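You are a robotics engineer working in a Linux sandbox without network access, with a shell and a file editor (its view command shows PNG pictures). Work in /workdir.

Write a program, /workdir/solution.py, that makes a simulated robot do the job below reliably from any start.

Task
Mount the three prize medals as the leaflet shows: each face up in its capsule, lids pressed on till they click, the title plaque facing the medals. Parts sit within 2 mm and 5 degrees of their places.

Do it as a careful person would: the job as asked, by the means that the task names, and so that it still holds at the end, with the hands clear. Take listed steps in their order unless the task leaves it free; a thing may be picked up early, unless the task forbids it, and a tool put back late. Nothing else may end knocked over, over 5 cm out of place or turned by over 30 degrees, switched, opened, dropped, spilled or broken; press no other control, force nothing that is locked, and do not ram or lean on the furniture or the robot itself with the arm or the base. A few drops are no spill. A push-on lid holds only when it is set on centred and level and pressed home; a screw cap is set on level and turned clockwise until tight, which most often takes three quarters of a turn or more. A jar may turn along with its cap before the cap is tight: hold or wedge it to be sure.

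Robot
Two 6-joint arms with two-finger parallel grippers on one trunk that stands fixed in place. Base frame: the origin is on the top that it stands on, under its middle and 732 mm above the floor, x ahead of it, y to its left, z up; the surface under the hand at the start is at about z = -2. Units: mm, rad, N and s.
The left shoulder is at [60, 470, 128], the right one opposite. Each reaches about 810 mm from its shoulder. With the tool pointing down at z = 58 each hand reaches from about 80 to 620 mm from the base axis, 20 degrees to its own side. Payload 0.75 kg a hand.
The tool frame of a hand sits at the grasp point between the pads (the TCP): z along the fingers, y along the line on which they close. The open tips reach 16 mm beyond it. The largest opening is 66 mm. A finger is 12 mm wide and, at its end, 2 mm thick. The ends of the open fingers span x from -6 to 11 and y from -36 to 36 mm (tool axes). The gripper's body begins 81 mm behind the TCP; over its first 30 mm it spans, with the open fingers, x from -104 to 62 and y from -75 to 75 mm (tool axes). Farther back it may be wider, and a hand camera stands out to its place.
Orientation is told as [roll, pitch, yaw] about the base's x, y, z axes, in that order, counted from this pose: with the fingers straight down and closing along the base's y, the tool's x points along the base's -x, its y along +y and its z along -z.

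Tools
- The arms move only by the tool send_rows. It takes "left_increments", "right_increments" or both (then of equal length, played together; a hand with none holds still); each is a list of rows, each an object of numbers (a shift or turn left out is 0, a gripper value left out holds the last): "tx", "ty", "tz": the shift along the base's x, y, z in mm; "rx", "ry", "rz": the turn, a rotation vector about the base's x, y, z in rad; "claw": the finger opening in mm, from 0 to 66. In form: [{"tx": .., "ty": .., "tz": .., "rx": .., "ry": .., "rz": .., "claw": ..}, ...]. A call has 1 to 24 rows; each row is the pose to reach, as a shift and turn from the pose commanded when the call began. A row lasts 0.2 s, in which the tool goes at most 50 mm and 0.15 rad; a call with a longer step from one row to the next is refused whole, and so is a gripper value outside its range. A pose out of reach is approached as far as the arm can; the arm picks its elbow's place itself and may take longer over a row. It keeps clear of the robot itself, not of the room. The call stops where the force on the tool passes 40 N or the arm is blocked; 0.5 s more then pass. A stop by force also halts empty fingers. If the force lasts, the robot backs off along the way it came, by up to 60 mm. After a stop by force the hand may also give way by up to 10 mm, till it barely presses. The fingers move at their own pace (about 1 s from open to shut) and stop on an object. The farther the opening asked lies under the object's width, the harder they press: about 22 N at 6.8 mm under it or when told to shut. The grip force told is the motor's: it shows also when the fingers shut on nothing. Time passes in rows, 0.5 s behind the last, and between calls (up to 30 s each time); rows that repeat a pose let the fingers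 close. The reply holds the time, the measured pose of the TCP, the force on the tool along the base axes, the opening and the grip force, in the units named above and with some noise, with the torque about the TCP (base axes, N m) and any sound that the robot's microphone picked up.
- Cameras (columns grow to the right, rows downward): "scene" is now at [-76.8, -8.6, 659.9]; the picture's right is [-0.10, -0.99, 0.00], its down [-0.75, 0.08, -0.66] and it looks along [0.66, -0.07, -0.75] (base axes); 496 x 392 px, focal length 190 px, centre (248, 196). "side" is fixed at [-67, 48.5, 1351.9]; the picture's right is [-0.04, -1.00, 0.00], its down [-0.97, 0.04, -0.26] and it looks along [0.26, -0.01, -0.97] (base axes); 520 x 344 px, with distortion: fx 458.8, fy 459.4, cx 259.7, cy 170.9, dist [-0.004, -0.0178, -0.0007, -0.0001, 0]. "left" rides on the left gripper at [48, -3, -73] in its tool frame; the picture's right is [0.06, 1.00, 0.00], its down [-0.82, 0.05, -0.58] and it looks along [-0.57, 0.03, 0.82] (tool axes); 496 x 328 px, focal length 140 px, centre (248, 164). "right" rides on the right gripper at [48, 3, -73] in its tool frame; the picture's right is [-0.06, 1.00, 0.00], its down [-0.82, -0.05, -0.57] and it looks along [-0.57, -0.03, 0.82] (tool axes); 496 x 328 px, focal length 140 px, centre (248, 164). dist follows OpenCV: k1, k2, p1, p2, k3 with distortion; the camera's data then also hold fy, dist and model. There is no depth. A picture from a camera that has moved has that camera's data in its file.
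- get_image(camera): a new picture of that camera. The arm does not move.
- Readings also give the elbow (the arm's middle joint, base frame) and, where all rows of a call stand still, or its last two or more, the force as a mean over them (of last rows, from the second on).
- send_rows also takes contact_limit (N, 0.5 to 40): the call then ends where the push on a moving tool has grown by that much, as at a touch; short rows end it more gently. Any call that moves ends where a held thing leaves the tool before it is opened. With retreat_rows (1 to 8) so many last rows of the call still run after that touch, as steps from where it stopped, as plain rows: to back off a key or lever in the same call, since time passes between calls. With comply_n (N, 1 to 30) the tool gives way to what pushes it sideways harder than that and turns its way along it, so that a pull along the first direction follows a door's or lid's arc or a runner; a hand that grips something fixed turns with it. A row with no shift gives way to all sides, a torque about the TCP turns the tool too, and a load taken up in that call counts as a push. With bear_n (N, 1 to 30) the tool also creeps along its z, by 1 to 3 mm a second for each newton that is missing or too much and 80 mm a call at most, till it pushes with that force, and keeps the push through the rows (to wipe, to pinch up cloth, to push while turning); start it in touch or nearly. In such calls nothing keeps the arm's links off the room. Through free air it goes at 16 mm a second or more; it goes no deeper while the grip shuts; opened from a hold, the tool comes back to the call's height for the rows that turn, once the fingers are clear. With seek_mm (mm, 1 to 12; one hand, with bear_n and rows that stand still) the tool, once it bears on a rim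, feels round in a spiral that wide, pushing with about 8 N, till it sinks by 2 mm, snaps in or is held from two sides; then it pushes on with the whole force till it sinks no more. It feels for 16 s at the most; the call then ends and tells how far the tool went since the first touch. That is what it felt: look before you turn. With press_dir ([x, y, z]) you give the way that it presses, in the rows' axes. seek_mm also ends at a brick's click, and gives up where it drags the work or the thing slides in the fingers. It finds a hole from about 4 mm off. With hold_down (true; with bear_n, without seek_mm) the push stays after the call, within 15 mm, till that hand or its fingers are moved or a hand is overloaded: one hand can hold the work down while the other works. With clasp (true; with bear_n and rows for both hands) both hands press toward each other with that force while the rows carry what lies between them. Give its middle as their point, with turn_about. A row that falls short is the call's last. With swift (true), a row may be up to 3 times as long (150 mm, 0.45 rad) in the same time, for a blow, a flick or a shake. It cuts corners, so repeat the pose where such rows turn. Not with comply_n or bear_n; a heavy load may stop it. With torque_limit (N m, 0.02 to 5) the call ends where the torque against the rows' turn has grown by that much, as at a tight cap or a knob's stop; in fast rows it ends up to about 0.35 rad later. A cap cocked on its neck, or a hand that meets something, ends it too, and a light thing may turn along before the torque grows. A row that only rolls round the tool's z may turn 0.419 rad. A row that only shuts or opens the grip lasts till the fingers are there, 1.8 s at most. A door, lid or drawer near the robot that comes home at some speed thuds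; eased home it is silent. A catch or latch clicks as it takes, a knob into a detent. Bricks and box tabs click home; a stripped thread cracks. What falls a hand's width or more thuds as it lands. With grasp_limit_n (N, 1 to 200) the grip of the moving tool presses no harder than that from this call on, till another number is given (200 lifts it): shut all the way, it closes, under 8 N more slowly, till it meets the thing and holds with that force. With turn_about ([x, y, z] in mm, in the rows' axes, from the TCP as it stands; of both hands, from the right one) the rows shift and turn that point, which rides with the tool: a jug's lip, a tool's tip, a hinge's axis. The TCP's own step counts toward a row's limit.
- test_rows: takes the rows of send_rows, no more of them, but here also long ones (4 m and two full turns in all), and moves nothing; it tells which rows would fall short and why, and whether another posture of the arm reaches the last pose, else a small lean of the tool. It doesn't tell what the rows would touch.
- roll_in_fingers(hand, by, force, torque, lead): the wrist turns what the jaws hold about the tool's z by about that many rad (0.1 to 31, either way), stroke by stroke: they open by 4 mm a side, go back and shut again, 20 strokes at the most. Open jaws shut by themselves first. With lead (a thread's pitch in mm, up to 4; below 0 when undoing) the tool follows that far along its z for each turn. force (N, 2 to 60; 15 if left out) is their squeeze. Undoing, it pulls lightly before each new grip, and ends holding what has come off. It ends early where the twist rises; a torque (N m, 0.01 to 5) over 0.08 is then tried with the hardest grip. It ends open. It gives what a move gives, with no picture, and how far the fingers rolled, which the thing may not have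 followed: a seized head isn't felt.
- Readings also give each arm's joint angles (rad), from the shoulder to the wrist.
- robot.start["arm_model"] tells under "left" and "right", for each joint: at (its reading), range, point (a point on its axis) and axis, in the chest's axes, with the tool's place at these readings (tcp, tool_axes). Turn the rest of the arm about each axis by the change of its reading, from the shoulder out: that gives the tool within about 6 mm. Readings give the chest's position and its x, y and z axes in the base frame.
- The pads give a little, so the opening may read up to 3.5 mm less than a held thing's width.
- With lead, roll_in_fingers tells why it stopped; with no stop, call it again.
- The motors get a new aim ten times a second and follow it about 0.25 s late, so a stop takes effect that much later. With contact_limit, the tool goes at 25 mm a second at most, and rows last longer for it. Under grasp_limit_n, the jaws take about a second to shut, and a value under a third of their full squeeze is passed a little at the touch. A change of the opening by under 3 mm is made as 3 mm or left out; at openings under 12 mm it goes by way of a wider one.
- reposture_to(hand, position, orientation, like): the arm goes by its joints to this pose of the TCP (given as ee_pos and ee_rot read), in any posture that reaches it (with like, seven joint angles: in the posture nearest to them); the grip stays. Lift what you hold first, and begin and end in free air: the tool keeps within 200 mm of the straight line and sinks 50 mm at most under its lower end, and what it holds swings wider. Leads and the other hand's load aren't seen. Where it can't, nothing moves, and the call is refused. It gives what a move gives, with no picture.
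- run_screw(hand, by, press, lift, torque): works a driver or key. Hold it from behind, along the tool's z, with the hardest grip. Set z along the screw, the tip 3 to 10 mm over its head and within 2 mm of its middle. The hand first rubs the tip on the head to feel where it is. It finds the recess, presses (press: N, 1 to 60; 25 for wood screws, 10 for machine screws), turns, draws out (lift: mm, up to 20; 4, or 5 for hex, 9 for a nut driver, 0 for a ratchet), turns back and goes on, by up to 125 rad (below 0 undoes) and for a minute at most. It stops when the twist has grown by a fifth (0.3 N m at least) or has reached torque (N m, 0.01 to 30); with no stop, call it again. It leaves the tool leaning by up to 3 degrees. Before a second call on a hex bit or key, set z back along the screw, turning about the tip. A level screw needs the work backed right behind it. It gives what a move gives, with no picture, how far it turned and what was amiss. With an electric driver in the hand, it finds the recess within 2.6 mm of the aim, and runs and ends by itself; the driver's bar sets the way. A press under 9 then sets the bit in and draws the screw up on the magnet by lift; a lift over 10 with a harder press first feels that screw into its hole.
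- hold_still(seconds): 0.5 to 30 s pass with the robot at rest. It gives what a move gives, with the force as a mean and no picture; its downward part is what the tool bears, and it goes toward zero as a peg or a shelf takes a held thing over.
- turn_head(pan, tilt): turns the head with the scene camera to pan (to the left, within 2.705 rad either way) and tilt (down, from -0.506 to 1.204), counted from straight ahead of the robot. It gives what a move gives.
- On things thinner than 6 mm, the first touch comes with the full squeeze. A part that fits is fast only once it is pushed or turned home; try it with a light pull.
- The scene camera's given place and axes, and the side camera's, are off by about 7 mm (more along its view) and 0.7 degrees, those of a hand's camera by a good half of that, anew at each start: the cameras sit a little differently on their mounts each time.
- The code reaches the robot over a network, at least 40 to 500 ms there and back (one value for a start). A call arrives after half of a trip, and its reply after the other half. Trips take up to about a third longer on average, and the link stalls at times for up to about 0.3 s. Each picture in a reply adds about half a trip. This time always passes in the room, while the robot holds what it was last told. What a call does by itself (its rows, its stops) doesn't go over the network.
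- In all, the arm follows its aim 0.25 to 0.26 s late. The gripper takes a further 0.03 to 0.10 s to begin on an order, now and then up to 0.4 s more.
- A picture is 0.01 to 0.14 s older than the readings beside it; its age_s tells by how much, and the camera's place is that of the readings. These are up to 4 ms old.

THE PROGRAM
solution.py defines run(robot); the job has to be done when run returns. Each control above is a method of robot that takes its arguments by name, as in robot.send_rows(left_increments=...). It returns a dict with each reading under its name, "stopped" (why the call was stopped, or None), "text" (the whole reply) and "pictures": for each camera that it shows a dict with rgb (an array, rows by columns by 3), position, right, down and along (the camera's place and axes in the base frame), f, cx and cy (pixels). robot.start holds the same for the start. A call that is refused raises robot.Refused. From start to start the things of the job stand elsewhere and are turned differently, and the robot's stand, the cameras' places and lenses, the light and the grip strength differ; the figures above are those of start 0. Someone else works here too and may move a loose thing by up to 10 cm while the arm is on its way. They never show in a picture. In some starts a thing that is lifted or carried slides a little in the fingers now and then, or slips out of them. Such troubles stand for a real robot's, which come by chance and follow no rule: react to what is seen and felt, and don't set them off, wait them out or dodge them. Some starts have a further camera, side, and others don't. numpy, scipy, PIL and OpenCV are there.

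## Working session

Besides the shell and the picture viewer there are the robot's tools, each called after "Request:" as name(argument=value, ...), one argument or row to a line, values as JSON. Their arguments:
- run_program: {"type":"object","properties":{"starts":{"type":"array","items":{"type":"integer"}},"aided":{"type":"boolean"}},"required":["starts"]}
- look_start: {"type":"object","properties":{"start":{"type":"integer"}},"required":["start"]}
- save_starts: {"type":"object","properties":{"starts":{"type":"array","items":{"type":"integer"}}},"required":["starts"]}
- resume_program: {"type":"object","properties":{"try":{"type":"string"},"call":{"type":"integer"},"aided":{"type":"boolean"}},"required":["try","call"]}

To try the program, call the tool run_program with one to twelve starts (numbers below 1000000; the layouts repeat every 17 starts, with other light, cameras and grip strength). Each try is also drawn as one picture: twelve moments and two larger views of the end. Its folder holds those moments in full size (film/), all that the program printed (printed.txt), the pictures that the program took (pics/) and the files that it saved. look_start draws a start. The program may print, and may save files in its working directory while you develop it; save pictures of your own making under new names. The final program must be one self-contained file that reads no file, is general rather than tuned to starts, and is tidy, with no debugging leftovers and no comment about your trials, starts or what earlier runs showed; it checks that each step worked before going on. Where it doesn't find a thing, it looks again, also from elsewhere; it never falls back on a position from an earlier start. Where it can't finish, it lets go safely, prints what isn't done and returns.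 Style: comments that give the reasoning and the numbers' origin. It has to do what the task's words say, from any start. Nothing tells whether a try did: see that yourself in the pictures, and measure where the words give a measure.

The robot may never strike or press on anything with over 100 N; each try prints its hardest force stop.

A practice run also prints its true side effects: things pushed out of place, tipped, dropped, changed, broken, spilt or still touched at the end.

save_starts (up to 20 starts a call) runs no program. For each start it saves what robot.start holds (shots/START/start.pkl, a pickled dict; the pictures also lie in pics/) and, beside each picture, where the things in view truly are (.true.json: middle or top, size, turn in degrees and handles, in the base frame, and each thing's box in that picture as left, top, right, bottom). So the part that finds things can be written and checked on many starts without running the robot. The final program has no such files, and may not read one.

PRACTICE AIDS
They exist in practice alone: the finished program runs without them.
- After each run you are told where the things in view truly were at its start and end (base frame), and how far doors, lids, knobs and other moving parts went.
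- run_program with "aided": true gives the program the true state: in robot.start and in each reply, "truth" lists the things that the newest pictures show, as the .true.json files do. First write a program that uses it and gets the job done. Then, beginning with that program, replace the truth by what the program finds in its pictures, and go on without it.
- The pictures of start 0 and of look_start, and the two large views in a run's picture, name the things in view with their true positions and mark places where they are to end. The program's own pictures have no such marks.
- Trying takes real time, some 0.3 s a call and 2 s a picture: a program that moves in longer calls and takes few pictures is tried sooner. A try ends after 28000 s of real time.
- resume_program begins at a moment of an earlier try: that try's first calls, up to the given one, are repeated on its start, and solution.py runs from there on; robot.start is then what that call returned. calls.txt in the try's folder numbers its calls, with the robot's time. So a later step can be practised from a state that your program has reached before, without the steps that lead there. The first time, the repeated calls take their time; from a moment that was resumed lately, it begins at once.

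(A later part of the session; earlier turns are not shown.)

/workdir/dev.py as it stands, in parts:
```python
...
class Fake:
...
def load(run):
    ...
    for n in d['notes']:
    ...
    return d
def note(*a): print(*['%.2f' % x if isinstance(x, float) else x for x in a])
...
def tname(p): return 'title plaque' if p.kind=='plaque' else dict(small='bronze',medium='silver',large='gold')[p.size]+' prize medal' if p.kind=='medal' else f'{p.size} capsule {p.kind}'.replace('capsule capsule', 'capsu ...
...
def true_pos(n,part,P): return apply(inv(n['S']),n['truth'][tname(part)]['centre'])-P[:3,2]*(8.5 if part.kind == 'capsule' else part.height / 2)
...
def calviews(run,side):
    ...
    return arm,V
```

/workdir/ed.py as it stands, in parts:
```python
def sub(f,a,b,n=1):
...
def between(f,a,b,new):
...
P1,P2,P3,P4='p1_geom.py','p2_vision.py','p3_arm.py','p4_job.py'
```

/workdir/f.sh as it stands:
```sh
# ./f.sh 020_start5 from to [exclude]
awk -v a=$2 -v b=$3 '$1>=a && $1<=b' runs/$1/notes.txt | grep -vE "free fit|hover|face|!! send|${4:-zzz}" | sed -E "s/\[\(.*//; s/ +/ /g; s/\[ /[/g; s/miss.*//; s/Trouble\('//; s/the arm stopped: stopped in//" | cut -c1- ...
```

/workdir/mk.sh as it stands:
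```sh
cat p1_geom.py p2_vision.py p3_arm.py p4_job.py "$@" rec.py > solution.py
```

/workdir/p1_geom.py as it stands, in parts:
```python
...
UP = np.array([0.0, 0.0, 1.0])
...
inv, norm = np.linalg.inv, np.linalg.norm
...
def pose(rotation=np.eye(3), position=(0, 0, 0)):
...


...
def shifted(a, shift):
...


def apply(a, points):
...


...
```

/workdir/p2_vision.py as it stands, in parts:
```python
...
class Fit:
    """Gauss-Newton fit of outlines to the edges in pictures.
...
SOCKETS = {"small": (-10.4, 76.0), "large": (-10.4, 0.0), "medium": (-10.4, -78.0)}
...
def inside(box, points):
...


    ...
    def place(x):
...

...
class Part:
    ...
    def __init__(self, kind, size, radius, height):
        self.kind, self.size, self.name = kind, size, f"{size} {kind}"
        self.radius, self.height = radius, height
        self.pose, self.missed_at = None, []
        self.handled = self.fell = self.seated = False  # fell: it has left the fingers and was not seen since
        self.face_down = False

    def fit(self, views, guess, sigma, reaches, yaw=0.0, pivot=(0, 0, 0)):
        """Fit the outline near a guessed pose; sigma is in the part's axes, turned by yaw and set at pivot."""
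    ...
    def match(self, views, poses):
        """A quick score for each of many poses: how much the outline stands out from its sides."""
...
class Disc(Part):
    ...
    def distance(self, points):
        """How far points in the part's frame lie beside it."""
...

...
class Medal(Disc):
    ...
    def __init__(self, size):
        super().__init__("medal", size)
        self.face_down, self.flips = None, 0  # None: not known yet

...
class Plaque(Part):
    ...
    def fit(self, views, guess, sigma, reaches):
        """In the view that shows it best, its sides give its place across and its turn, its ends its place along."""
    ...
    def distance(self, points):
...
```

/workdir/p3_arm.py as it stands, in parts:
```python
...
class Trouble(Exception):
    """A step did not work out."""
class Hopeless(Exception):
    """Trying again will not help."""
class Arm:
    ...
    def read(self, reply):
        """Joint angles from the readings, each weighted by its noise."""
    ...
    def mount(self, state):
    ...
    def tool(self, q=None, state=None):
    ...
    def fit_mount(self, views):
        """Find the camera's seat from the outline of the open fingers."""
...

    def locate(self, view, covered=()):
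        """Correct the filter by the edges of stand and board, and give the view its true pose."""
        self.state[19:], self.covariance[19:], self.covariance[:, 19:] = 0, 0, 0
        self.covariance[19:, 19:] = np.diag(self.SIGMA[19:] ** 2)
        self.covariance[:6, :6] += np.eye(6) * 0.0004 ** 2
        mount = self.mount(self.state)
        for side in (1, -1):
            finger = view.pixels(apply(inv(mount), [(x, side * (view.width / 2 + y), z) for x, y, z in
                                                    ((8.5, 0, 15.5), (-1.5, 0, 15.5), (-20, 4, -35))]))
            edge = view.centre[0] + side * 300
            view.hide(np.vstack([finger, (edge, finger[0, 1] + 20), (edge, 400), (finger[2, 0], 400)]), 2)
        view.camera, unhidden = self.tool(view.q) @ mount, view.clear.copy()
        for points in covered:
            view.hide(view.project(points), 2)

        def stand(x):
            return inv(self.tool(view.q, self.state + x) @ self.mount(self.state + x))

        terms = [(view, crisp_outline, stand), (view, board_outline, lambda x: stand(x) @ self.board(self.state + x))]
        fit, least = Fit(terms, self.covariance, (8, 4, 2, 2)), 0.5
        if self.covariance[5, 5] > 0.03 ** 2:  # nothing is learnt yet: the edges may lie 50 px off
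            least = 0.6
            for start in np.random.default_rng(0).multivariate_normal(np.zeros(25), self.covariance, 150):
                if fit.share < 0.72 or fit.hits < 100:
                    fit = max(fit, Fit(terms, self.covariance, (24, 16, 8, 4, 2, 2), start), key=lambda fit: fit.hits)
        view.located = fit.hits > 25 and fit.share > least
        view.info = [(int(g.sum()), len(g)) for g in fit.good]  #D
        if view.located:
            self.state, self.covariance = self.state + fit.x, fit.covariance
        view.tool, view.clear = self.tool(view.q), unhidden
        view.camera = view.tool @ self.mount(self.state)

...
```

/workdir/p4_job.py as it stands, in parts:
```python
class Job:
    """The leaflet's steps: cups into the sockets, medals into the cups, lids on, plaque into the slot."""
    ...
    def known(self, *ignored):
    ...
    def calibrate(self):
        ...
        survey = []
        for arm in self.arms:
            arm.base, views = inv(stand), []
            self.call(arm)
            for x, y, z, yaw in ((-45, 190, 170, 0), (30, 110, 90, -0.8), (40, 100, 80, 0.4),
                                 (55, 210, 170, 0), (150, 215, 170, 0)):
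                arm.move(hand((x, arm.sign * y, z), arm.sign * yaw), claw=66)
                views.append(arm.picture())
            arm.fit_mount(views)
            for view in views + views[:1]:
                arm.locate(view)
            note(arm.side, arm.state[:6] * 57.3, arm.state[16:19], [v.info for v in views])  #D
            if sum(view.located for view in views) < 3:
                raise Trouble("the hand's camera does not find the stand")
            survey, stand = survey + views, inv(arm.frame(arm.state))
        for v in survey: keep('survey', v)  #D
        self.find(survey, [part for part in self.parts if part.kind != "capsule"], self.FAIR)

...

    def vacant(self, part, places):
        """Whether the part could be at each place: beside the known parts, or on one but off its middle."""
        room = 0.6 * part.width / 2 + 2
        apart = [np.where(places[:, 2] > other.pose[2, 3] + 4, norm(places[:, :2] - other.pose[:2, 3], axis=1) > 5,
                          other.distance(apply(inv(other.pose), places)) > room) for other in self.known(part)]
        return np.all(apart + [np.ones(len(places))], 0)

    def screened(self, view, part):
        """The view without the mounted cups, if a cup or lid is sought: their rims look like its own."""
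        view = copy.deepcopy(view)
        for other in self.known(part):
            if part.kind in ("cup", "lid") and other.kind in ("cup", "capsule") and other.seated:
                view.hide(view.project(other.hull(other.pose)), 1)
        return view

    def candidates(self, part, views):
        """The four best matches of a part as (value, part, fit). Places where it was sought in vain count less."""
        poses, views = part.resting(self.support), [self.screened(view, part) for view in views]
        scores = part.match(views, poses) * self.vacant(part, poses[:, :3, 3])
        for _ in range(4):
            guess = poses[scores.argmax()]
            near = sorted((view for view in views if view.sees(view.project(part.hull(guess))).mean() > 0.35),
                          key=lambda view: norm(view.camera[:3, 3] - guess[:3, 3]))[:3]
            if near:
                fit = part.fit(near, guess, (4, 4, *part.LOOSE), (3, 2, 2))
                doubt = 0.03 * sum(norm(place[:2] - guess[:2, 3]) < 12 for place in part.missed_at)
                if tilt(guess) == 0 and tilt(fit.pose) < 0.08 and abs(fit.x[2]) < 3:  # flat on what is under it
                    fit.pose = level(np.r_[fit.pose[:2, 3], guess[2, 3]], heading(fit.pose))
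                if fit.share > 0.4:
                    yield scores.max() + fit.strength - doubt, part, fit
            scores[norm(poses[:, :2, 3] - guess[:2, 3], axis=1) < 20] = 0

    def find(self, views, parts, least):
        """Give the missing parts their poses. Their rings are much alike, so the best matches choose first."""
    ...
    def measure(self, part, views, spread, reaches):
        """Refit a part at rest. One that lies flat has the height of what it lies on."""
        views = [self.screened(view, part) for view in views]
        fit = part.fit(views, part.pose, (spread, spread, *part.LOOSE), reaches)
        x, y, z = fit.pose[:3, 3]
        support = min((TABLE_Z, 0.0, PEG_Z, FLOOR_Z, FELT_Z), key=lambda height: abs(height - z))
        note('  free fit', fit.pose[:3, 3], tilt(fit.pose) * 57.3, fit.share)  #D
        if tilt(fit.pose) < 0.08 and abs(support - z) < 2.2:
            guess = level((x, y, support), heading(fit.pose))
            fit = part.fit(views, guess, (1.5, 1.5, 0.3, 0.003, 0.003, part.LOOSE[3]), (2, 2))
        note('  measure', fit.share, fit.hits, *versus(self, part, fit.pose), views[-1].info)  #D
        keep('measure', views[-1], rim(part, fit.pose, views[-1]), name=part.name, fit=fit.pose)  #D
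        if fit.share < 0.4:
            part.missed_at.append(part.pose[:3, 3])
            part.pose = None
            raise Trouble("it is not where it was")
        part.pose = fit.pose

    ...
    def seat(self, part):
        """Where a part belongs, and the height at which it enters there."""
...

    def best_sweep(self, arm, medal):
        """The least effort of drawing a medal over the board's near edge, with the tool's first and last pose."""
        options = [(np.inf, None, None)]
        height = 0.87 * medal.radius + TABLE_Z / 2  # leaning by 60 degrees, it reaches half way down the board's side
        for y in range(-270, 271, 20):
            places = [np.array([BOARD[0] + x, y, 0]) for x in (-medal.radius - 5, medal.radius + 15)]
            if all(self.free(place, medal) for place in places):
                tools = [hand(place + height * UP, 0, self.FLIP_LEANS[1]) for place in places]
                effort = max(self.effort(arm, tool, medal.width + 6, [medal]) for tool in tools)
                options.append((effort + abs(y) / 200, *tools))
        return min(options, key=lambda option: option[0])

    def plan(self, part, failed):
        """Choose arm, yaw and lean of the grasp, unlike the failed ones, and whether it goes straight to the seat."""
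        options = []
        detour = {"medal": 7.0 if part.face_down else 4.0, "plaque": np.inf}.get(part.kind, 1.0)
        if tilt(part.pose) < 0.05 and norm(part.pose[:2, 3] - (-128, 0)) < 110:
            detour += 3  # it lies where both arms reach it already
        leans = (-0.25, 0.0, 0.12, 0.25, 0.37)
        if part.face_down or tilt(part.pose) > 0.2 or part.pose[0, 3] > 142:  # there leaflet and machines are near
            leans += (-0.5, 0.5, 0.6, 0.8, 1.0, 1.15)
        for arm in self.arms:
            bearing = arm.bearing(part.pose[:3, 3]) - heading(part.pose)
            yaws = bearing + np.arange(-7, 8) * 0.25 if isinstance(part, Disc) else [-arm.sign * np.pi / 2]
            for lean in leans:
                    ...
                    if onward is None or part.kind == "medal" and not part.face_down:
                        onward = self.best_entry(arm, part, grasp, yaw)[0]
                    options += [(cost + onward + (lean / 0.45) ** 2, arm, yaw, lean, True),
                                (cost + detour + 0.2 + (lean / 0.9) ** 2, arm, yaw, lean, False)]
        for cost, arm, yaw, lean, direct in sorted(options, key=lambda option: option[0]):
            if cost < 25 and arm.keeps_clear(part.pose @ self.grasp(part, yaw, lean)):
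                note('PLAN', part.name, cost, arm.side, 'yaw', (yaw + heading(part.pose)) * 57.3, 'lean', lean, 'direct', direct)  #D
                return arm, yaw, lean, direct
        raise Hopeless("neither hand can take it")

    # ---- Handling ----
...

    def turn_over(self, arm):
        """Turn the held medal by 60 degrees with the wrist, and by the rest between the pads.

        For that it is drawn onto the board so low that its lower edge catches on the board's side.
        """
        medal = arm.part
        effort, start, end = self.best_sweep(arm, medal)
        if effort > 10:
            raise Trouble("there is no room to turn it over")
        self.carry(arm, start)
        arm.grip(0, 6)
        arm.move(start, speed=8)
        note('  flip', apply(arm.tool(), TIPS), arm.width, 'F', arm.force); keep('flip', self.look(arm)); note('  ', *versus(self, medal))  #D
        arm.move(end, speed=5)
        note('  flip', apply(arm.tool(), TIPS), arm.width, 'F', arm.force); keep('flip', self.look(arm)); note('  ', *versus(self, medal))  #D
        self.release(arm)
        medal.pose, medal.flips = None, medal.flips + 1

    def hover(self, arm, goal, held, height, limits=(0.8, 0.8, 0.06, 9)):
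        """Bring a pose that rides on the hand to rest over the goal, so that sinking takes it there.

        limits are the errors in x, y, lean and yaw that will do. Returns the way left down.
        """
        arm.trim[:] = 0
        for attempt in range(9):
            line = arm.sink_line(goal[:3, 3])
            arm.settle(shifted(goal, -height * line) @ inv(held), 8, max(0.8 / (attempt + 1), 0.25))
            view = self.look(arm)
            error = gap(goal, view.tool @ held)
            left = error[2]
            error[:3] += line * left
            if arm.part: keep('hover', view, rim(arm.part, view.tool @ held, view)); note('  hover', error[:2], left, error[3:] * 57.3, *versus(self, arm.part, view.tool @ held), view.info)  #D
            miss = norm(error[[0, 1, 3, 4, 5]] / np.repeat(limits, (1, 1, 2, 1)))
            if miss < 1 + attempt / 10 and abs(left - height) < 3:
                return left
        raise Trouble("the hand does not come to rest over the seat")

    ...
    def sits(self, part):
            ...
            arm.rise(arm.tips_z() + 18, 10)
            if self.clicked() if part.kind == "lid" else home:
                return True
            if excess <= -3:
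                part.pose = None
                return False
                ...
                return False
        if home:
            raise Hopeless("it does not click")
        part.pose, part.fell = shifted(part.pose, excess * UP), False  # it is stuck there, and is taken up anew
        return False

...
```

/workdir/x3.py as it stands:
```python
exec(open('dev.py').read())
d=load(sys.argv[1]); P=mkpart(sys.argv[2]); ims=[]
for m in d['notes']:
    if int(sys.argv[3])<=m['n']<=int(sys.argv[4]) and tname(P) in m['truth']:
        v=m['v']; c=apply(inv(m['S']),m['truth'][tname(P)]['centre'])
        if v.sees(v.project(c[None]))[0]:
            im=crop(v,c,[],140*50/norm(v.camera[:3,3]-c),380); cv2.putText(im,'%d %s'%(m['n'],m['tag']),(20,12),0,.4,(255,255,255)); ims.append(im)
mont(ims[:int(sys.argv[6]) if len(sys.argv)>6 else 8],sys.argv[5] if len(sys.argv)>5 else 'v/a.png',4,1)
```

```bash
cd /workdir && ls runs/032_start181/pics | head -20 | tr '\n' ' '; python3 - <<'E'
import glob,re
r=[]
for f in sorted(glob.glob('runs/0[23][0-9]_*/notes.txt')):
    if int(f[5:8])<22: continue
    for l in open(f):
        m=re.match(r'\d+ (left|right) \[.*?(\[\[\(.*)',l)
        if m:
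            v=eval(m.group(2)); h=sum(a for x in v for a,b in x); n=sum(b for x in v for a,b in x)
            r.append((h/n,h,n,f,m.group(1), min(sum(a for a,b in x)/sum(b for a,b in x) for x in v)))
r.sort(); print(len(r)); [print(x) for x in r[:8]]
E
sed -n 150,300p p3_arm.py
```

```text
000_left.json 000_left.png 000_right.json 000_right.png 000_scene.json 000_scene.png 000_side.json 000_side.png 003_scene.json 003_scene.png 005_left.json 005_left.png 008_left.json 008_left.png 010_left.json 010_left.png 013_left.json 013_left.png 015_left.json 015_left.png 192
(0.546831955922865, 397, 726, 'runs/032_start181/notes.txt', 'left', 0.21935483870967742)
(0.8190327613104524, 525, 641, 'runs/032_start180/notes.txt', 'left', 0.7164179104477612)
(0.8365817091454273, 558, 667, 'runs/023_start106/notes.txt', 'left', 0.7542857142857143)
(0.8394863563402889, 523, 623, 'runs/023_start105/notes.txt', 'left', 0.6486486486486487)
(0.8431372549019608, 602, 714, 'runs/031_start161/notes.txt', 'right', 0.75)
(0.8452054794520548, 617, 730, 'runs/024_start112/notes.txt', 'right', 0.6952380952380952)
(0.850480109739369, 620, 729, 'runs/023_start101/notes.txt', 'right', 0.72)
(0.8505586592178771, 609, 716, 'runs/030_start161/notes.txt', 'right', 0.7640449438202247)
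        view.camera = view.tool @ self.mount(self.state)

    def allow_shift(self):
        """Stand and board are loose: after a touch, let the filter find them anew."""
        for index, sigma in ((12, 0.3), (13, 0.3), (15, 0.001), (16, 1.0), (17, 1.0), (18, 0.008)):
            self.covariance[index, index] += sigma ** 2

    def sag(self, q):
        _, points, axes = self.model.chain(q)
        return self.SAG * (np.cross(points[4] - points, -UP) * axes).sum(1)

    def sync(self, q):
        """Rows count from the last command, which no reading tells. This sets it outright."""
        command = q - self.sag(q)
        target = self.model.forward(command)
        self.read(self.robot.reposture_to(
            hand=self.side, position=target[:3, 3].tolist(), like=np.insert(command, 2, 0).tolist(),
            orientation=Rotation.from_matrix(target[:3, :3] @ DOWN).as_euler("xyz").tolist()))
        self.command = command

    def rows(self, commands, **more):
        origin = self.model.forward(self.command)
        rows = [dict(zip(("tx", "ty", "tz", "rx", "ry", "rz"), gap(origin, self.model.forward(q)).tolist()), **more)
                for q in commands]
        return {self.side + "_increments": rows}

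    def keeps_clear(self, target):
        """Near its shoulder the hand may meet the robot's own body. The robot is asked, with 10 mm to spare."""
        way = (target[:3, 3] - apply(self.frame(self.state), self.model.points[0])) * (1, 1, 0)
        if norm(way) > 260:
            return True
        commands = [self.joints(shifted(target, z * UP - 10 * unit(way))) for z in (70, 0)]
        return "short" not in self.robot.test_rows(**self.rows(commands))["text"]

    def send(self, commands, claw=None, **options):
        """Play joint commands as rows, with more between them where a step is too long for one row."""
        path = []
        for a, b in zip([self.command] + commands, commands):
            way = gap(self.model.forward(a), self.model.forward(b))
            path += list(np.linspace(a, b, int(max(norm(way[:3]) / 45, norm(way[3:]) / 0.14)) + 2)[1:])
        fingers = {} if claw is None else {"claw": float(claw)}
        for first in range(0, len(path), 24):
            commands = path[first:first + 24]
            reply = self.robot.send_rows(**self.rows(commands, **fingers), **options)
            self.read(reply)
            self.command, self.parked = commands[-1], False
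            if reply["stopped"] or "out of reach" in reply["text"]:
                self.command = None
                raise Trouble(f"the arm stopped: {reply['stopped'] or 'out of reach'}")

    def leg(self, q, target, speed):
        """Postures from q to a pose, easing in and out: on the straight line, or by the joints where it fails."""
        start, path = self.tool(q), [q]
        way = gap(start, target)
        count = int(1.3 * max(norm(way[:3]), 290 * norm(way[3:])) / speed) + 2
        shares = np.arange(1, count + 1) / count
        shares -= 0.3 * np.sin(2 * np.pi * shares) / (2 * np.pi)
        try:
            for step in shares[:, None] * way:
                path.append(self.joints(pose(turn(step[3:]) @ start[:3, :3], start[:3, 3] + step[:3]), path[-1]))
            return path[1:]
        except Trouble:
            return list(q + shares[:, None] * (self.joints(target) - q))

    def move(self, *targets, claw=None, speed=32.0):
        """Go through the poses, with sag and friction offset."""
        path = [self.q]
        for target in targets:
            path += self.leg(path[-1], target, speed)
        commands = [q - self.sag(q) + np.clip((q - before) / 1e-3, -1, 1) * self.BAND
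                    for before, q in zip(path, path[1:])]
        self.send(commands + commands[-1:], claw)
        if norm(gap(self.tool(), targets[-1])[:3]) > 15:
            self.command = None
            raise Trouble("the arm fell short")

    def settle(self, target, rise, gain):
        """Come down on a pose the same way each time, so that friction repeats and can be trimmed."""
        q = self.joints(target, self.q)
        up = self.joints(shifted(target, rise * UP), q) - q
        aside = np.array([0.006, 0, 0, 0.008, 0, 0.012])  # joints that a descent leaves still come from one side
        band, end = np.where(aside > 0, 1, -np.sign(up)) * self.BAND, q - self.sag(q) + self.trim
        top = end + up - band
        self.send([top, top - aside, top - aside, top + 2 * band * (aside > 0)]
                  + [end + up * left + band for left in (0.75, 0.5, 0.25, 0, 0, 0)])
        self.miss = q - self.q  #D
        self.trim = np.clip(self.trim + gain * (q - self.q), -0.02, 0.02)

    def sink_line(self, point):
        """How a point on the hand moves for each mm that the shoulder lowers it."""
        _, points, axes = self.model.chain(self.q)
        frame = self.frame(self.state)
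        way = np.cross(frame[:3, :3] @ axes[1], point - apply(frame, points[1]))
        return way / -way[2]

    def sink(self, depth):
        """Lower the tool by the shoulder alone, so that the other joints stay where they stuck."""
        step = np.eye(6)[1] * depth / -self.model.jacobian(self.q)[1][2, 1]
        count = int(abs(depth) / 2.5) + 1
        self.send([self.command + step * min(k / count, 1) for k in range(1, count + 2)])

    def slide(self, shift, twist=0.0):
        """Move the tips sideways and turn them about the vertical by the wrist alone, which keeps their height."""
        tool, jacobian = self.model.jacobian(self.q)
        jacobian[:3] += np.cross(jacobian[3:].T, tool[:3, :3] @ TIPS).T
        step = np.linalg.solve(jacobian[[0, 1, 5], 3:], np.r_[(shift @ self.frame(self.state)[:3, :3])[:2], twist])
        step = np.r_[0, 0, 0, step + np.clip(step / 0.004, -1, 1) * self.BAND[3:]]
        self.send([self.command + step * share for share in (0.5, 1, 1)])

    def push(self, q, force):
        """Bear straight down from the posture q. A command that merely lay deeper would also push sideways."""
        give = -force * self.model.jacobian(q)[1][2] / self.STIFFNESS
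        command = q - self.sag(q) + give + np.clip(give / 0.02, -1, 1) * self.BAND
        self.send([(self.command + command) / 2, command, command])

    def grip(self, claw, force=200, ease=0.0):
        """Move the fingers with the joints unloaded; a joint on the verge of sliding would jump."""
        rest = self.q - self.sag(self.q) - ease * self.BAND * np.eye(6)[1]
        self.send([rest] * 2)
        self.send([rest], claw, grasp_limit_n=force)

    def rise(self, height, speed=15.0):
        """Up till the tips are at least this high: straight, or by the shoulder alone if the arm is stretched."""
        lift = height - apply(self.tool(), TIPS)[2]
        if lift > 4 and self.q[2] < 0.65:
            self.sink(-lift)
        elif lift > 4:
            self.move(shifted(self.tool(), lift * UP), speed=speed)

    def park(self):
        if not self.parked:
            self.rise(70)
            self.move(self.tool(self.rest), claw=66)
            self.parked = True

    def regain(self):
        """A stop resets the commands of both arms. Take command again.

        The arm that was stopped first rises, and before that lets go of what it is not meant to lift.
        """
        if self.command is None:
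            rows = [{"claw": 66}] * (not self.part and self.squeeze > 2 and self.width > 20)
            rows += [{"tz": z} for z in (8, 16, 24, 32)]
            self.read(self.robot.send_rows(**{self.side + "_increments": rows}))
        self.sync(self.q)
```

```bash
cd /workdir && cat ed.py && mkdir -p old/v10 && cp p[1-4]_*.py old/v10/ && python3 - <<'E'
from ed import *
sub(P3,'''    def locate(self, view, covered=()):
        """Correct the filter by the edges of stand and board, and give the view its true pose."""
''','''    def learn(self, views):
        """Start the filter. The edges may lie 50 px off as yet, so guesses are tried till one suits all views.

        With the right one, over 80 % of the edges are found; with one that suits the first view alone, about 55 %.
        """
        self.fit_mount(views)
        prior, tried = (self.state, self.covariance), []

        def agreement(guess):
            self.state, self.covariance = copy.deepcopy(prior)
            if self.locate(views[0], guess=guess) < 0.6:
                return 0
            return np.mean([self.locate(view) for view in views[1:] + views[:1]])

        for guess in np.random.default_rng(0).multivariate_normal(np.zeros(25), self.covariance, 200):
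            tried.append((agreement(guess), guess))
            if tried[-1][0] > 0.78:
                note('  learnt', len(tried), tried[-1][0])  #D
                return
        if agreement(max(tried, key=lambda trial: trial[0])[1]) < 0.5:
            raise Trouble("the hand's camera does not find the stand")

    def locate(self, view, covered=(), guess=None):
        """Correct the filter by the edges of stand and board, and give the view its true pose.

        Returns the share of the edges that were found.
        """
''')
between(P3,'        fit, least = Fit(terms, self.covariance, (8, 4, 2, 2)), 0.5','        view.tool, view.clear = self.tool(view.q), unhidden','''        fit = (Fit(terms, self.covariance, (8, 4, 2, 2)) if guess is None else
               Fit(terms, self.covariance, (24, 16, 8, 4, 2, 2), guess))
        view.info = [(int(g.sum()), len(g)) for g in fit.good]  #D
        if fit.hits > 25 and fit.share > 0.5:
            self.state, self.covariance = self.state + fit.x, fit.covariance
''')
sub(P3,'''        view.camera = view.tool @ self.mount(self.state)

    def allow''','''        view.camera = view.tool @ self.mount(self.state)
        return fit.share

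    def allow''')
sub(P4,'''            arm.fit_mount(views)
            for view in views + views[:1]:
                arm.locate(view)
''','''            arm.learn(views)
''')
sub(P4,'''            if sum(view.located for view in views) < 3:
                raise Trouble("the hand's camera does not find the stand")
''','')
E
grep -n "located" p*.py; sed -n '/def locate/,/def allow/p' p3_arm.py | tail -16
cat > c1.py <<'E'
exec(open('dev.py').read())
import time,os
for r in sorted(glob.glob('runs/03[12]_*')):
    r=r[5:]
    if not glob.glob('runs/%s/pics/*left.png'%r): continue
    for side in ('left','right'):
        got=[]; note=lambda *a:got.append(a)
        try:
            arm,V=calviews(r,side); t0=time.time(); arm.learn(V)
            print(r,side,got[-1][1:],arm.state[:6]*57.3,'%.0fs'%(time.time()-t0))
        except Exception as e: print(r,side,repr(e))
E
python3 c1.py
```

```text
def sub(f,a,b,n=1):
    s=open(f).read(); assert s.count(a)==n,(f,a,s.count(a)); open(f,'w').write(s.replace(a,b))
def between(f,a,b,new):
    s=open(f).read(); i=s.index(a); j=s.index(b,i); open(f,'w').write(s[:i]+new+s[j:])
P1,P2,P3,P4='p1_geom.py','p2_vision.py','p3_arm.py','p4_job.py'
            view.hide(view.project(points), 2)

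        def stand(x):
            return inv(self.tool(view.q, self.state + x) @ self.mount(self.state + x))

        terms = [(view, crisp_outline, stand), (view, board_outline, lambda x: stand(x) @ self.board(self.state + x))]
        fit = (Fit(terms, self.covariance, (8, 4, 2, 2)) if guess is None else
               Fit(terms, self.covariance, (24, 16, 8, 4, 2, 2), guess))
        view.info = [(int(g.sum()), len(g)) for g in fit.good]  #D
        if fit.hits > 25 and fit.share > 0.5:
            self.state, self.covariance = self.state + fit.x, fit.covariance
        view.tool, view.clear = self.tool(view.q), unhidden
        view.camera = view.tool @ self.mount(self.state)
        return fit.share

    def allow_shift(self):
031_start161 left (2, np.float64(0.8924341394201345)) [ 0.26 -0.55 -0.65  1.16  1.74  4.19] 0s
031_start161 right (2, np.float64(0.8686131496713184)) [ 0.16  0.08 -0.28  0.02  0.25  1.07] 0s
031_start165 left (2, np.float64(0.9195634054006007)) [ 0.08 -0.36  0.31  0.04 -1.62  0.18] 0s
031_start165 right (2, np.float64(0.9050767076061195)) [-0.18 -0.66  0.14  1.65  2.98  1.61] 0s
031_start170 left (13, np.float64(0.9501846065093025)) [-0.25  0.08  0.4  -0.95  1.01  2.92] 1s
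031_start170 right (13, np.float64(0.9118147108551424)) [-0.03  0.09  0.21 -0.09  2.    3.94] 1s
031_start171 left (2, np.float64(0.8691330204585983)) [-0.08 -0.62  0.04  0.28  1.03 -2.07] 0s
031_start171 right (2, np.float64(0.8758106554252599)) [-0.92 -0.43  0.45  5.07  0.47 -1.39] 0s
031_start172 left (2, np.float64(0.8722500728648173)) [-0.29 -0.72  0.73  2.48 -0.25  1.52] 0s
031_start172 right (2, np.float64(0.9093347038280596)) [-0.39 -0.32  0.35 -0.41  2.07 -1.  ] 0s
031_start173 left (13, np.float64(0.8636886036312991)) [ 0.03 -0.12  0.49 -1.47  1.46  3.79] 1s
031_start173 right (2, np.float64(0.9082662785085619)) [-0.3   0.06  0.32 -1.12  1.56 -2.41] 0s
031_start174 left (2, np.float64(0.9103936547591186)) [-0.17 -0.25 -0.11  1.26  1.51 -2.15] 0s
031_start174 right (5, np.float64(0.8852310288502757)) [ 0.11 -0.87  0.02  0.77 -0.49  3.72] 1s
031_start175 left (13, np.float64(0.8962487904723728)) [-0.41  0.04 -0.02  0.67  1.23  1.6 ] 1s
031_start175 right (2, np.float64(0.9415472613995473)) [-0.67 -0.42 -0.05  1.57  1.64 -1.19] 0s
031_start176 left (2, np.float64(0.8825829272129109)) [-0.55 -0.22  0.3   2.09  0.53  0.52] 0s
031_start176 right (2, np.float64(0.8896204160639837)) [-0.54 -0.28  0.11  4.15  0.64 -2.04] 0s
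031_start177 left (2, np.float64(0.918146190588051)) [-0.43 -0.68  0.44  3.53  1.55 -5.64] 0s
031_start177 right (2, np.float64(0.9229846767543103)) [ 0.86 -0.4  -0.1  -2.14 -0.06  2.43] 0s
031_start178 left (1, np.float64(0.8920032793197012)) [-0.59 -0.51 -0.48  1.1   1.49  3.7 ] 0s
031_start178 right (13, np.float64(0.9038552517356774)) [-0.24 -0.11 -0.36  0.47  1.    1.03] 1s
031_start179 left (5, np.float64(0.8744277309991595)) [-0.11 -0.63  0.27  0.04  4.05  1.72] 1s
031_start179 right (2, np.float64(0.9085273059064258)) [-0.35 -0.39  0.37  1.8   2.59  1.23] 0s
032_start180 left (2, np.float64(0.8233431665700082)) [-0.28  0.11  0.1   1.45 -0.17  0.49] 0s
032_start180 right (2, np.float64(0.9001522994604455)) [-0.3  -0.54 -0.08  1.46  0.5  -1.08] 0s
032_start181 left (2, np.float64(0.9171721377345067)) [-0.53 -0.67  0.2   4.45  0.94 -1.06] 0s
032_start181 right (13, np.float64(0.9385379840866996)) [ 0.64  0.75  0.51 -6.59 -1.33  1.36] 1s
032_start182 left (1, np.float64(0.9280933684996345)) [-0.41 -0.26  0.31  0.17 -1.66  0.21] 0s
032_start182 right (13, np.float64(0.9372772075211099)) [-0.74 -0.36  0.05  1.67  2.98  1.61] 1s
032_start183 left (1, np.float64(0.886800774526678)) [-0.43 -0.72  0.03  1.99 -0.03  2.9 ] 0s
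032_start183 right (4, np.float64(0.9318648318933995)) [-0.59 -0.77 -0.63  5.78 -0.01  0.53] 1s
032_start184 left (2, np.float64(0.9078798532949)) [-0.02 -0.18  0.29 -0.95  1.44  0.6 ] 0s
032_start184 right (2, np.float64(0.9143851401179941)) [ 0.32 -0.57  1.08 -2.32 -0.36  0.16] 0s
032_start185 left (2, np.float64(0.8946205910110233)) [-0.04 -0.28  0.14 -0.27  0.83 -0.32] 0s
032_start185 right (13, np.float64(0.9049784779986123)) [ 0.28 -0.49  0.98 -0.43 -2.71  1.47] 1s
```

```bash
cd /workdir && grep -nE "medium lid" runs/032_start182/notes.txt | cut -c1-170; a=$(grep -m1 "PLAN medium lid" runs/032_start182/notes.txt | cut -d' ' -f1); b=$(grep -m1 "HOPELESS medium lid" runs/032_start182/notes.txt | cut -d' ' -f1); ./f.sh 032_start182 $a $b "pre |press" | tail -32
```

```text
7:24 found medium lid 0.37 0.88 at [   9.8 -165.1    0. ] t0.0 TRUE [  10.4 -165.3   -0.1] t0
303:690 PLAN medium lid 0.03 right yaw 60.41 lean 0.00 direct True
311:704 TROUBLE medium lid Trouble('TEST left the tool row 7 of 12')
313:718 found medium lid 0.37 0.95 at [   7.1 -167.6    0. ] t0.0 TRUE [   6.6 -167.6   -0.1] t180
314:718 PLAN medium lid 0.03 right yaw 60.64 lean 0.00 direct True
351:838 HOPELESS medium lid Hopeless('it does not click')
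690 PLAN medium lid 0.03 right yaw 60.41 lean 0.00 direct True
693 measure 0.84 81 at [11. -164.9 0.5] t6.0 TRUE [10.8 -165.1 -0.1] t0 
696 measure 0.94 90 at [10.8 -165.1 -0. ] t0.0 TRUE [10.4 -165.3 -0.1] t0 
700 grip 50.00 jump [0.2 0.1 0.2]
702 held [2.8 0. 19.2] d [-0.1 -0.5 -0.1] True at [10. -166.2 25.6] t0.4 TRUE [9.5 -166.4 24.9] t0 
704 TROUBLE medium lid TEST left the tool row 7 of 12')
714 touch -3.75 F [0.9 0.5 2.5] at [-10.3 -78.8 27.7] t0.0 TRUE [6.6 -167.6 -0.1] t180
718 found medium lid 0.37 0.95 at [7.1 -167.6 0. ] t0.0 TRUE [6.6 -167.6 -0.1] t180
718 PLAN medium lid 0.03 right yaw 60.64 lean 0.00 direct True
720 measure 0.90 86 at [7. -167.1 0.5] t0.1 TRUE [6.6 -167.6 -0.1] t180 
723 measure 1.00 96 at [7.1 -167.3 1.1] t0.1 TRUE [6.6 -167.6 -0.1] t180 
727 grip 49.60 jump [0.1 -0.1 -0. ]
729 held [2.8 -0. 18.1] d [-0. -0.5 -0.1] True at [6.3 -167.7 27.2] t0.7 TRUE [6.5 -167.6 24.9] t180 
731 held [2.9 -0.1 18. ] d [0. -0.1 0.2] True at [-10.4 -83.1 48.8] t5.4 TRUE [-10.5 -82.4 46.9] t175 
735 bite [-0.7 0.3 -0.4] F [-0.2 -1. 7.2]
736 slid [-0.4 0.9 -0.6] of [0.9 2.4 0. ] F [-2. -3.3 9.4]
738 sunk [-0.8 0.4 0.4] tips 30.14 F [-0.1 -2.6 9.1] at [-11.1 -78.4 28.1] t4.9 TRUE [-11.9 -78.5 32.9] t180
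747 touch -1.77 F [1.3 -0.5 8.9] at [-10.3 -78.8 27.7] t0.0 TRUE [-12. -78.9 32.9] t180
775 touch -1.94 F [-0.7 -2.2 5.3] at [-10.3 -78.8 27.7] t0.0 TRUE [-10. -78.7 32.9] t180
803 touch -1.82 F [0. -0.9 7.2] at [-10.3 -78.8 27.7] t0.0 TRUE [-10.1 -77.7 32.9] t180
831 touch -1.61 F [-0.6 -1.1 7.3] at [-10.3 -78.8 27.7] t0.0 TRUE [-10.1 -77.7 32.9] t180
838 HOPELESS medium lid Hopeless('it does not click')
```

```bash
cd /workdir && grep -hE "TROUBLE" runs/02[0-9]_*/notes.txt runs/03[01]_*/notes.txt | sed -E "s/^[0-9]+ TROUBLE (large|small|medium|title) //; s/row [0-9]+.*(left the|slipp)/row N \1/; s/[0-9]+/N/g" | cut -c1-150 | sort | uniq -c | sort -rn | head -40; grep -lE "(lid|cup).* t1[0-9][0-9]" runs/02[0-9]_*/notes.txt runs/03[0-2]_*/notes.txt
```

```text
     38 medal Trouble('there is no room to turn it over')
     22 cup Trouble('it is not where it was')
     19 medal Trouble('the arm stopped: stopped in row N left the tool; the commanded pose is now the measured one')
     15 medal Trouble('there is no room to put it down')
      9 lid Trouble('it is not where it was')
      9 cup Trouble('the arm stopped: stopped in row N left the tool; the commanded pose is now the measured one')
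      7 plaque Trouble('the arm stopped: stopped in row N left the tool; the commanded pose is now the measured one')
      4 lid Trouble('the arm stopped: stopped in row N left the tool; the commanded pose is now the measured one')
      3 cup Trouble('it is not in the fingers')
      2 plaque Trouble('it does not go into its seat')
      2 medal Trouble('out of reach')
      2 medal Trouble('it does not go into its seat')
      2 lid Trouble('the arm stopped: out of reach')
      2 lid Trouble('it lies otherwise than planned')
      2 cup Trouble('it lies otherwise than planned')
      2 cup Trouble('it does not show between the fingers')
      1 medal Trouble('the arm stopped: out of reach')
      1 medal Trouble('it is not where it was')
      1 medal Trouble('it is not in the fingers')
      1 lid Trouble('it is not in the fingers')
      1 lid Trouble('it does not show between the fingers')
runs/032_start182/notes.txt
```

```bash
cd /workdir && for p in "183 large lid" "184 medium medal" "185 large lid"; do set -- $p; b=$(grep -m1 "HOPELESS $2 $3" runs/032_start$1/notes.txt | cut -d' ' -f1); a=$(grep -m1 "TROUBLE $2 $3" runs/032_start$1/notes.txt | cut -d' ' -f1);  ./f.sh 032_start$1 $a $b "pre |press" | tail -14; done; grep -E "face" runs/032_start184/notes.txt | cut -c1-150 | sed -n 1,16p; cat t9.py
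```

```text
474 TROUBLE large lid TEST left the tool row 16 of 23')
531 touch -3.95 F [-0.5 -1.3 3.9] at [-10.8 0.5 27.7] t0.0 TRUE [-8.1 -66. 28.9] t13
578 HOPELESS large lid Hopeless('it is not to be found')

292 TROUBLE medium medal TEST left the tool row 8 of 18')
317 found medium medal 0.21 0.53 at [238.3 -334.4 -13. ] t5.3 TRUE [55.4 19.3 13.9] t53 y0
317 HOPELESS medium medal Hopeless('neither hand can take it')

538 TROUBLE large lid TEST left the tool row 14 of 24')
596 touch -4.54 F [-2.5 -5.8 3.2] at [-10.8 -0.2 27.7] t0.0 TRUE [-31.4 -115.4 16.9] t40
644 HOPELESS large lid Hopeless('it is not to be found')

215   face right 0 11 0.74 0.49 at [ 15.9 -26.6  31.2] t11.8 TRUE [ 15.5 -27.2  30. ] t13 y11
474   face left 1 12 0.81 0.53 at [-10.6  -1.2  27.9] t0.0 TRUE [-10.4  -2.5  26.9] t0 y12
489   face left 1 0 0.75 0.52 at [-10.3  -0.5  27.9] t0.0 TRUE [-10.5  -1.6  26.9] t0 y0
494   face left 0 -6 0.59 0.44 at [-10.2  77.2  27.7] t0.0 TRUE [-10.8  76.   26.9] t0 y-6
496   face left 1 -6 0.52 0.42 at [-10.2  77.2  27.7] t0.0 TRUE [-10.8  76.   26.9] t0 y-6
513   face left 0 0 0.63 0.44 at [-10.2  77.4  27.9] t0.0 TRUE [-10.8  76.   26.9] t0 y0
# offline: all searches after slips/moves
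exec(open('dev.py').read())
import re,time
if sys.argv[1]=='old':
    for f in ('p2_vision.py','p4_job.py'): exec(open('old/v8/'+f).read())
for f in sorted(sum((glob.glob('runs/%s*/notes.txt'%a) for a in sys.argv[2:]),[])):
    r=f.split('/')[1]; ev=re.findall(r'^(\d+) TROUBLE (\w+ \w+) .*(?:left the tool|not in the fingers|not where it was)',open(f).read(),re.M)
    if not ev: continue
    d=load(r)
    for k,name in ev:
        N=[]; 
        for n in d['notes']:
            if n['n']>int(k):
                if n['tag']!='search': break
                N.append(n)
        if not N: continue
        J=Job(Fake(d['start']))
        for p in J.parts:
            p.pose=N[0]['poses'][p.name]
        for p in J.parts:
            p.seated=p.pose is not None and p.kind!='plaque' and norm(p.pose[:2,3]-SOCKETS[p.size])<4
        P=[p for p in J.parts if p.name==name][0]; P.pose=None; t0=time.time(); out=[]
        for M in [N[:1]]+[N[:4]]*(len(N)>1)+[N[:7]]*(len(N)>4)+[N]*(len(N)>7):
            C=sorted(J.candidates(P,[n['v'] for n in M]),key=lambda c:-c[0])[:2]
            out.append('%d: '%len(M)+' '.join('%.2f/%.2f/%.0fmm t%d'%(v,f.share,norm(f.pose[:3,3]-true_pos(N[-1],P,f.pose)),tilt(f.pose)*57.3) for v,p,f in C))
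        print(r[9:],name,'t%d'%N[-1]['truth'][tname(P)]['tilt'],' | '.join(out),'%.0fs'%(time.time()-t0),flush=True)
```

```bash
cd /workdir && python3 t9.py new 032_start183 032_start184 032_start185 | grep -E "183 large lid|184 medium medal|185 large lid" | cut -c1-330; python3 x3.py 032_start183 "large lid" 532 578 v/a1.png 4;  python3 x3.py 032_start184 "medium medal" 293 317 v/a2.png 4; python3 x3.py 032_start185 "large lid" 597 644 v/a3.png 4; python3 -c "
import cv2,numpy as np
I=[cv2.imread('v/a%d.png'%i) for i in (1,2,3)]; w=max(i.shape[1] for i in I)
cv2.imwrite('v/a.png',cv2.resize(np.vstack([np.pad(i,((0,0),(0,w-i.shape[1]),(0,0))) for i in I]),None,fx=.7,fy=.7,interpolation=cv2.INTER_AREA))"
```

```text
183 large lid t13 1: 0.28/0.93/2mm t10 | 4: 0.26/0.90/1mm t11 0.10/0.43/230mm t10 | 7: 0.26/0.90/1mm t11 | 42: 0.23/0.77/1mm t7 9s
184 medium medal t53 1: 0.14/0.75/13mm t63 | 4: 0.18/0.50/398mm t5 0.14/0.51/126mm t28 | 7: 0.21/0.53/399mm t5 | 9: 0.21/0.53/399mm t5 0.18/0.44/297mm t5 3s
185 large lid t40 1: 0.27/0.99/2mm t40 | 4: 0.28/0.98/1mm t40 | 7: 0.27/0.98/1mm t40 | 42: 0.21/0.78/2mm t39 8s
```

View /workdir/v/a.png

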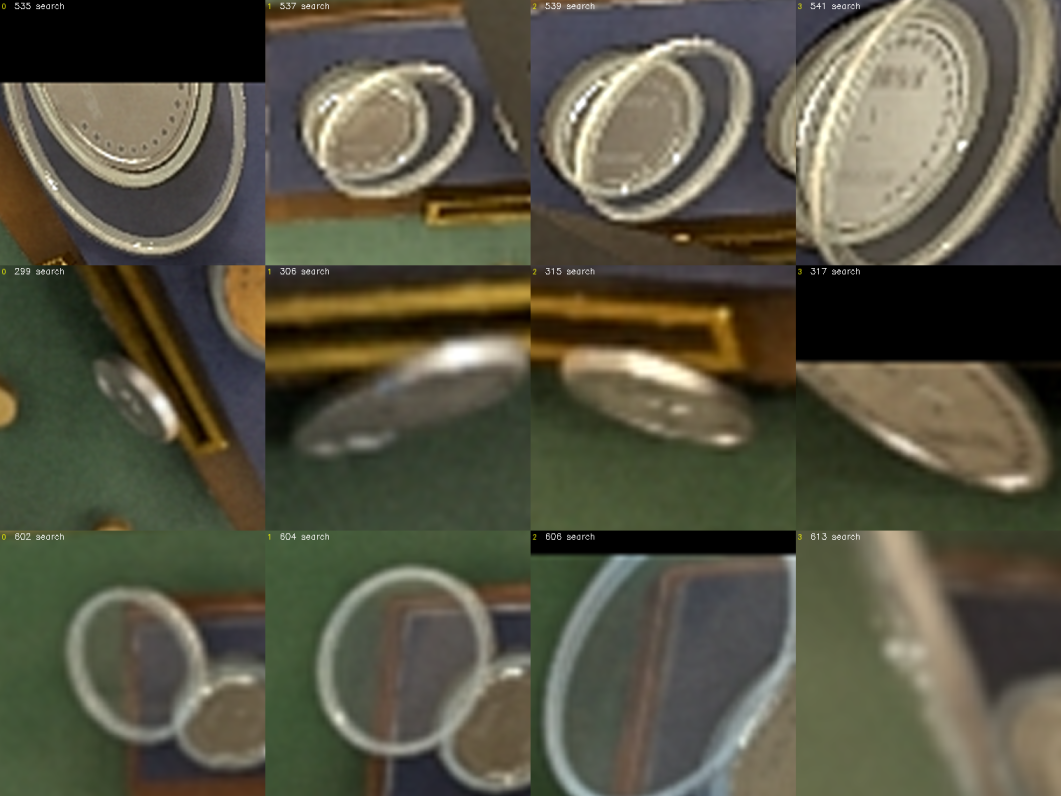

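```bash
cd /workdir && python3 - <<'E'
from ed import *
between(P4,'    def vacant(self, part, places):','    def screened(','''    def vacant(self, part, places):
        """Whether the part could be at each place: beside the known things, or on a part but off its middle."""
        apart = [~inside(box, places) for box, _ in self.NEIGHBOURS]
        for other in self.known(part):
            upon = other.seated | (places[:, 2] > other.pose[2, 3] + 4)
            apart.append(np.where(upon, norm(places[:, :2] - other.pose[:2, 3], axis=1) > 5,
                                  other.distance(apply(inv(other.pose), places)) > 0.3 * part.width + 2))
        return np.all(apart, 0)

''')
sub(P4,'''        raise Hopeless("neither hand can take it")
''','''        if part.misses(part.pose):
            raise Hopeless("neither hand can take it")
        part.lose()
        raise Trouble("where no hand gets to, it may be a chance match")
''')
sub(P4,'''            part.missed_at.append(part.pose[:3, 3])
            part.pose = None
''','''            part.lose()
''')
sub(P4,'''                doubt = 0.03 * sum(norm(place[:2] - guess[:2, 3]) < 12 for place in part.missed_at)
''','')
sub(P4,'scores.max() + fit.strength - doubt, part, fit','scores.max() + fit.strength - 0.03 * part.misses(guess), part, fit')
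sub(P2,'''        self.face_down = False

''','''        self.face_down, self.flips = False, 0

    def lose(self):
        """It is not where it was thought to be."""
        self.missed_at.append(self.pose[:2, 3])
        self.pose = None

    def misses(self, placed):
        """How often it was sought there in vain."""
        return sum(norm(place - placed[:2, 3]) < 12 for place in self.missed_at)

''')
sub(P2,"self.face_down, self.flips = None, 0  # None: not known yet","self.face_down = None  # not known yet")
E
cat > t10.py <<'E'
# offline: replay find() on the search views after each loss
exec(open('dev.py').read())
import re,time
note=lambda *a:got.append(a)
for f in sorted(sum((glob.glob('runs/%s*/notes.txt'%a) for a in sys.argv[1:]),[])):
    r=f.split('/')[1]; ev=re.findall(r'^(\d+) TROUBLE (\w+ \w+) .*(?:left the tool|not in the fingers|not where it was)',open(f).read(),re.M)
    if not ev or not glob.glob('runs/%s/views*'%r): continue
    d=load(r); out=[]
    for k,name in ev:
        N=[]
        for n in d['notes']:
            if n['n']>int(k):
                if n['tag']!='search': break
                N.append(n)
        if not N: continue
        J=Job(Fake(d['start']))
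        for p in J.parts: p.pose=N[0]['poses'][p.name]
        for p in J.parts: p.seated=bool(p.pose is not None and p.kind!='plaque' and norm(p.pose[:2,3]-SOCKETS[p.size])<4)
        P=[p for p in J.parts if p.name==name][0]; P.pose=None
        for m in sorted({1,min(5,len(N)),min(9,len(N)),min(21,len(N))}):
            got=[]; J.find([n['v'] for n in N[:m]],[P],J.FAIR if m>5 else J.STRONG)
            if P.pose is not None: break
        e=norm(P.pose[:3,3]-true_pos(N[-1],P,P.pose)) if P.pose is not None else -1
        out.append('%s%s:%d/%d'%(P.size[0],P.kind[0],m,len(N))+('' if 0<=e<5 else ' !!%.0fmm t%d'%(e,N[-1]['truth'][tname(P)]['tilt'])))
    print(r,*out,flush=True)
E
python3 t10.py 032 031 030
```

```text
030_start150 tp:1/1
030_start153 lc:1/1 lm:1/1
030_start160 ll:1/1
030_start161 mc:5/7 sm:9/38 sm:9/19 mm:1/38
030_start162 ll:1/1
030_start165 mm:1/1
031_start161 mc:5/7 ll:19/19
031_start165 mm:1/1
031_start170 mc:1/1
031_start172
031_start173 lc:1/1
031_start174 lc:1/1 mc:1/1 lm:1/1
031_start175 mm:1/1
031_start176 ll:1/1
031_start177 sc:1/1
031_start178 mc:5/7 mc:1/1 mc:1/1 !!-1mm t0 mc:1/1 !!-1mm t0 mc:1/1 !!-1mm t0 mc:19/19 !!-1mm t0
032_start180 mc:1/1 mc:1/1 lm:1/1 lm:1/1 sm:1/1 sm:1/1 mm:1/1 ll:1/1 sl:1/1 ml:1/1 tp:21/42 !!-1mm t90
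032_start181 lc:21/21 sc:1/1 mc:1/1 lm:1/1 sm:1/1 ll:1/1 sl:1/1 tp:1/1
032_start182 lc:1/1 sc:1/1 mc:1/1 lm:1/1 sm:1/1 sm:9/9 mm:1/1 sl:1/1 ml:1/1 tp:9/9
032_start183 mc:1/1 lm:1/1 sm:1/1 mm:9/9 ll:1/42 sl:1/1 ml:1/1 !!63mm t48 ml:9/21 ml:1/1 !!61mm t48 ml:1/21 tp:1/1
032_start184 lc:1/1 mc:1/1 lm:1/1 mm:9/9 !!-1mm t53 ll:1/1 sl:1/15 tp:1/1
032_start185 sc:1/1 mc:1/1 lm:1/1 sm:1/1 mm:1/1 ll:1/42 sl:1/1 ml:1/1 tp:9/9
```

```bash
cd /workdir && python3 - <<'E'
from ed import *
sub(P4,'''        detour = {"medal": 7.0 if part.face_down else 4.0, "plaque": np.inf}.get(part.kind, 1.0)
''','''        detour = 7.0 if part.face_down else {"medal": 4.0, "plaque": np.inf}.get(part.kind, 1.0)
''')
s=open(P4).read()
i=s.index('    def best_sweep('); j=s.index('    def plan(')
s=s[:i]+s[i:j].replace('drawing a medal','drawing a disc').replace('medal','part')+s[j:]
i=s.index('    def turn_over('); j=s.index('    def hover(')
s=s[:i]+s[i:j].replace('held medal','held MEDAL or lid').replace('medal','part').replace('MEDAL','medal')+s[j:]
open(P4,'w').write(s)
sub(P4,'''        if home:
            raise Hopeless("it does not click")
        part.pose, part.fell = shifted(part.pose, excess * UP), False  # it is stuck there, and is taken up anew
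''','''        if home and part.flips > 2:
            raise Hopeless("it does not click")
        if home:  # a lid that has turned over in a fall feels much the same, lying on the rim
            part.face_down, excess = True, self.seat(part)[1] - part.pose[2, 3]
        part.pose, part.fell = shifted(part.pose, excess * UP), False  # it is stuck there, and is taken up anew
''')
E
cat t_flip.py; cat > t_lid.py <<'E'


_plan = Job.plan
def _plan2(self, part, failed):
    if part.kind == 'lid' and part.flips == 0: part.face_down = True
    return _plan(self, part, failed)
Job.plan = _plan2
E
./mk.sh t_lid.py
```

```text
_mount_all = Job.mount_all
def _flip_first(self):
    for part in self.parts:
        if part.kind == 'medal': part.face_down = True
    _mount_all(self)
Job.mount_all = _flip_first
```

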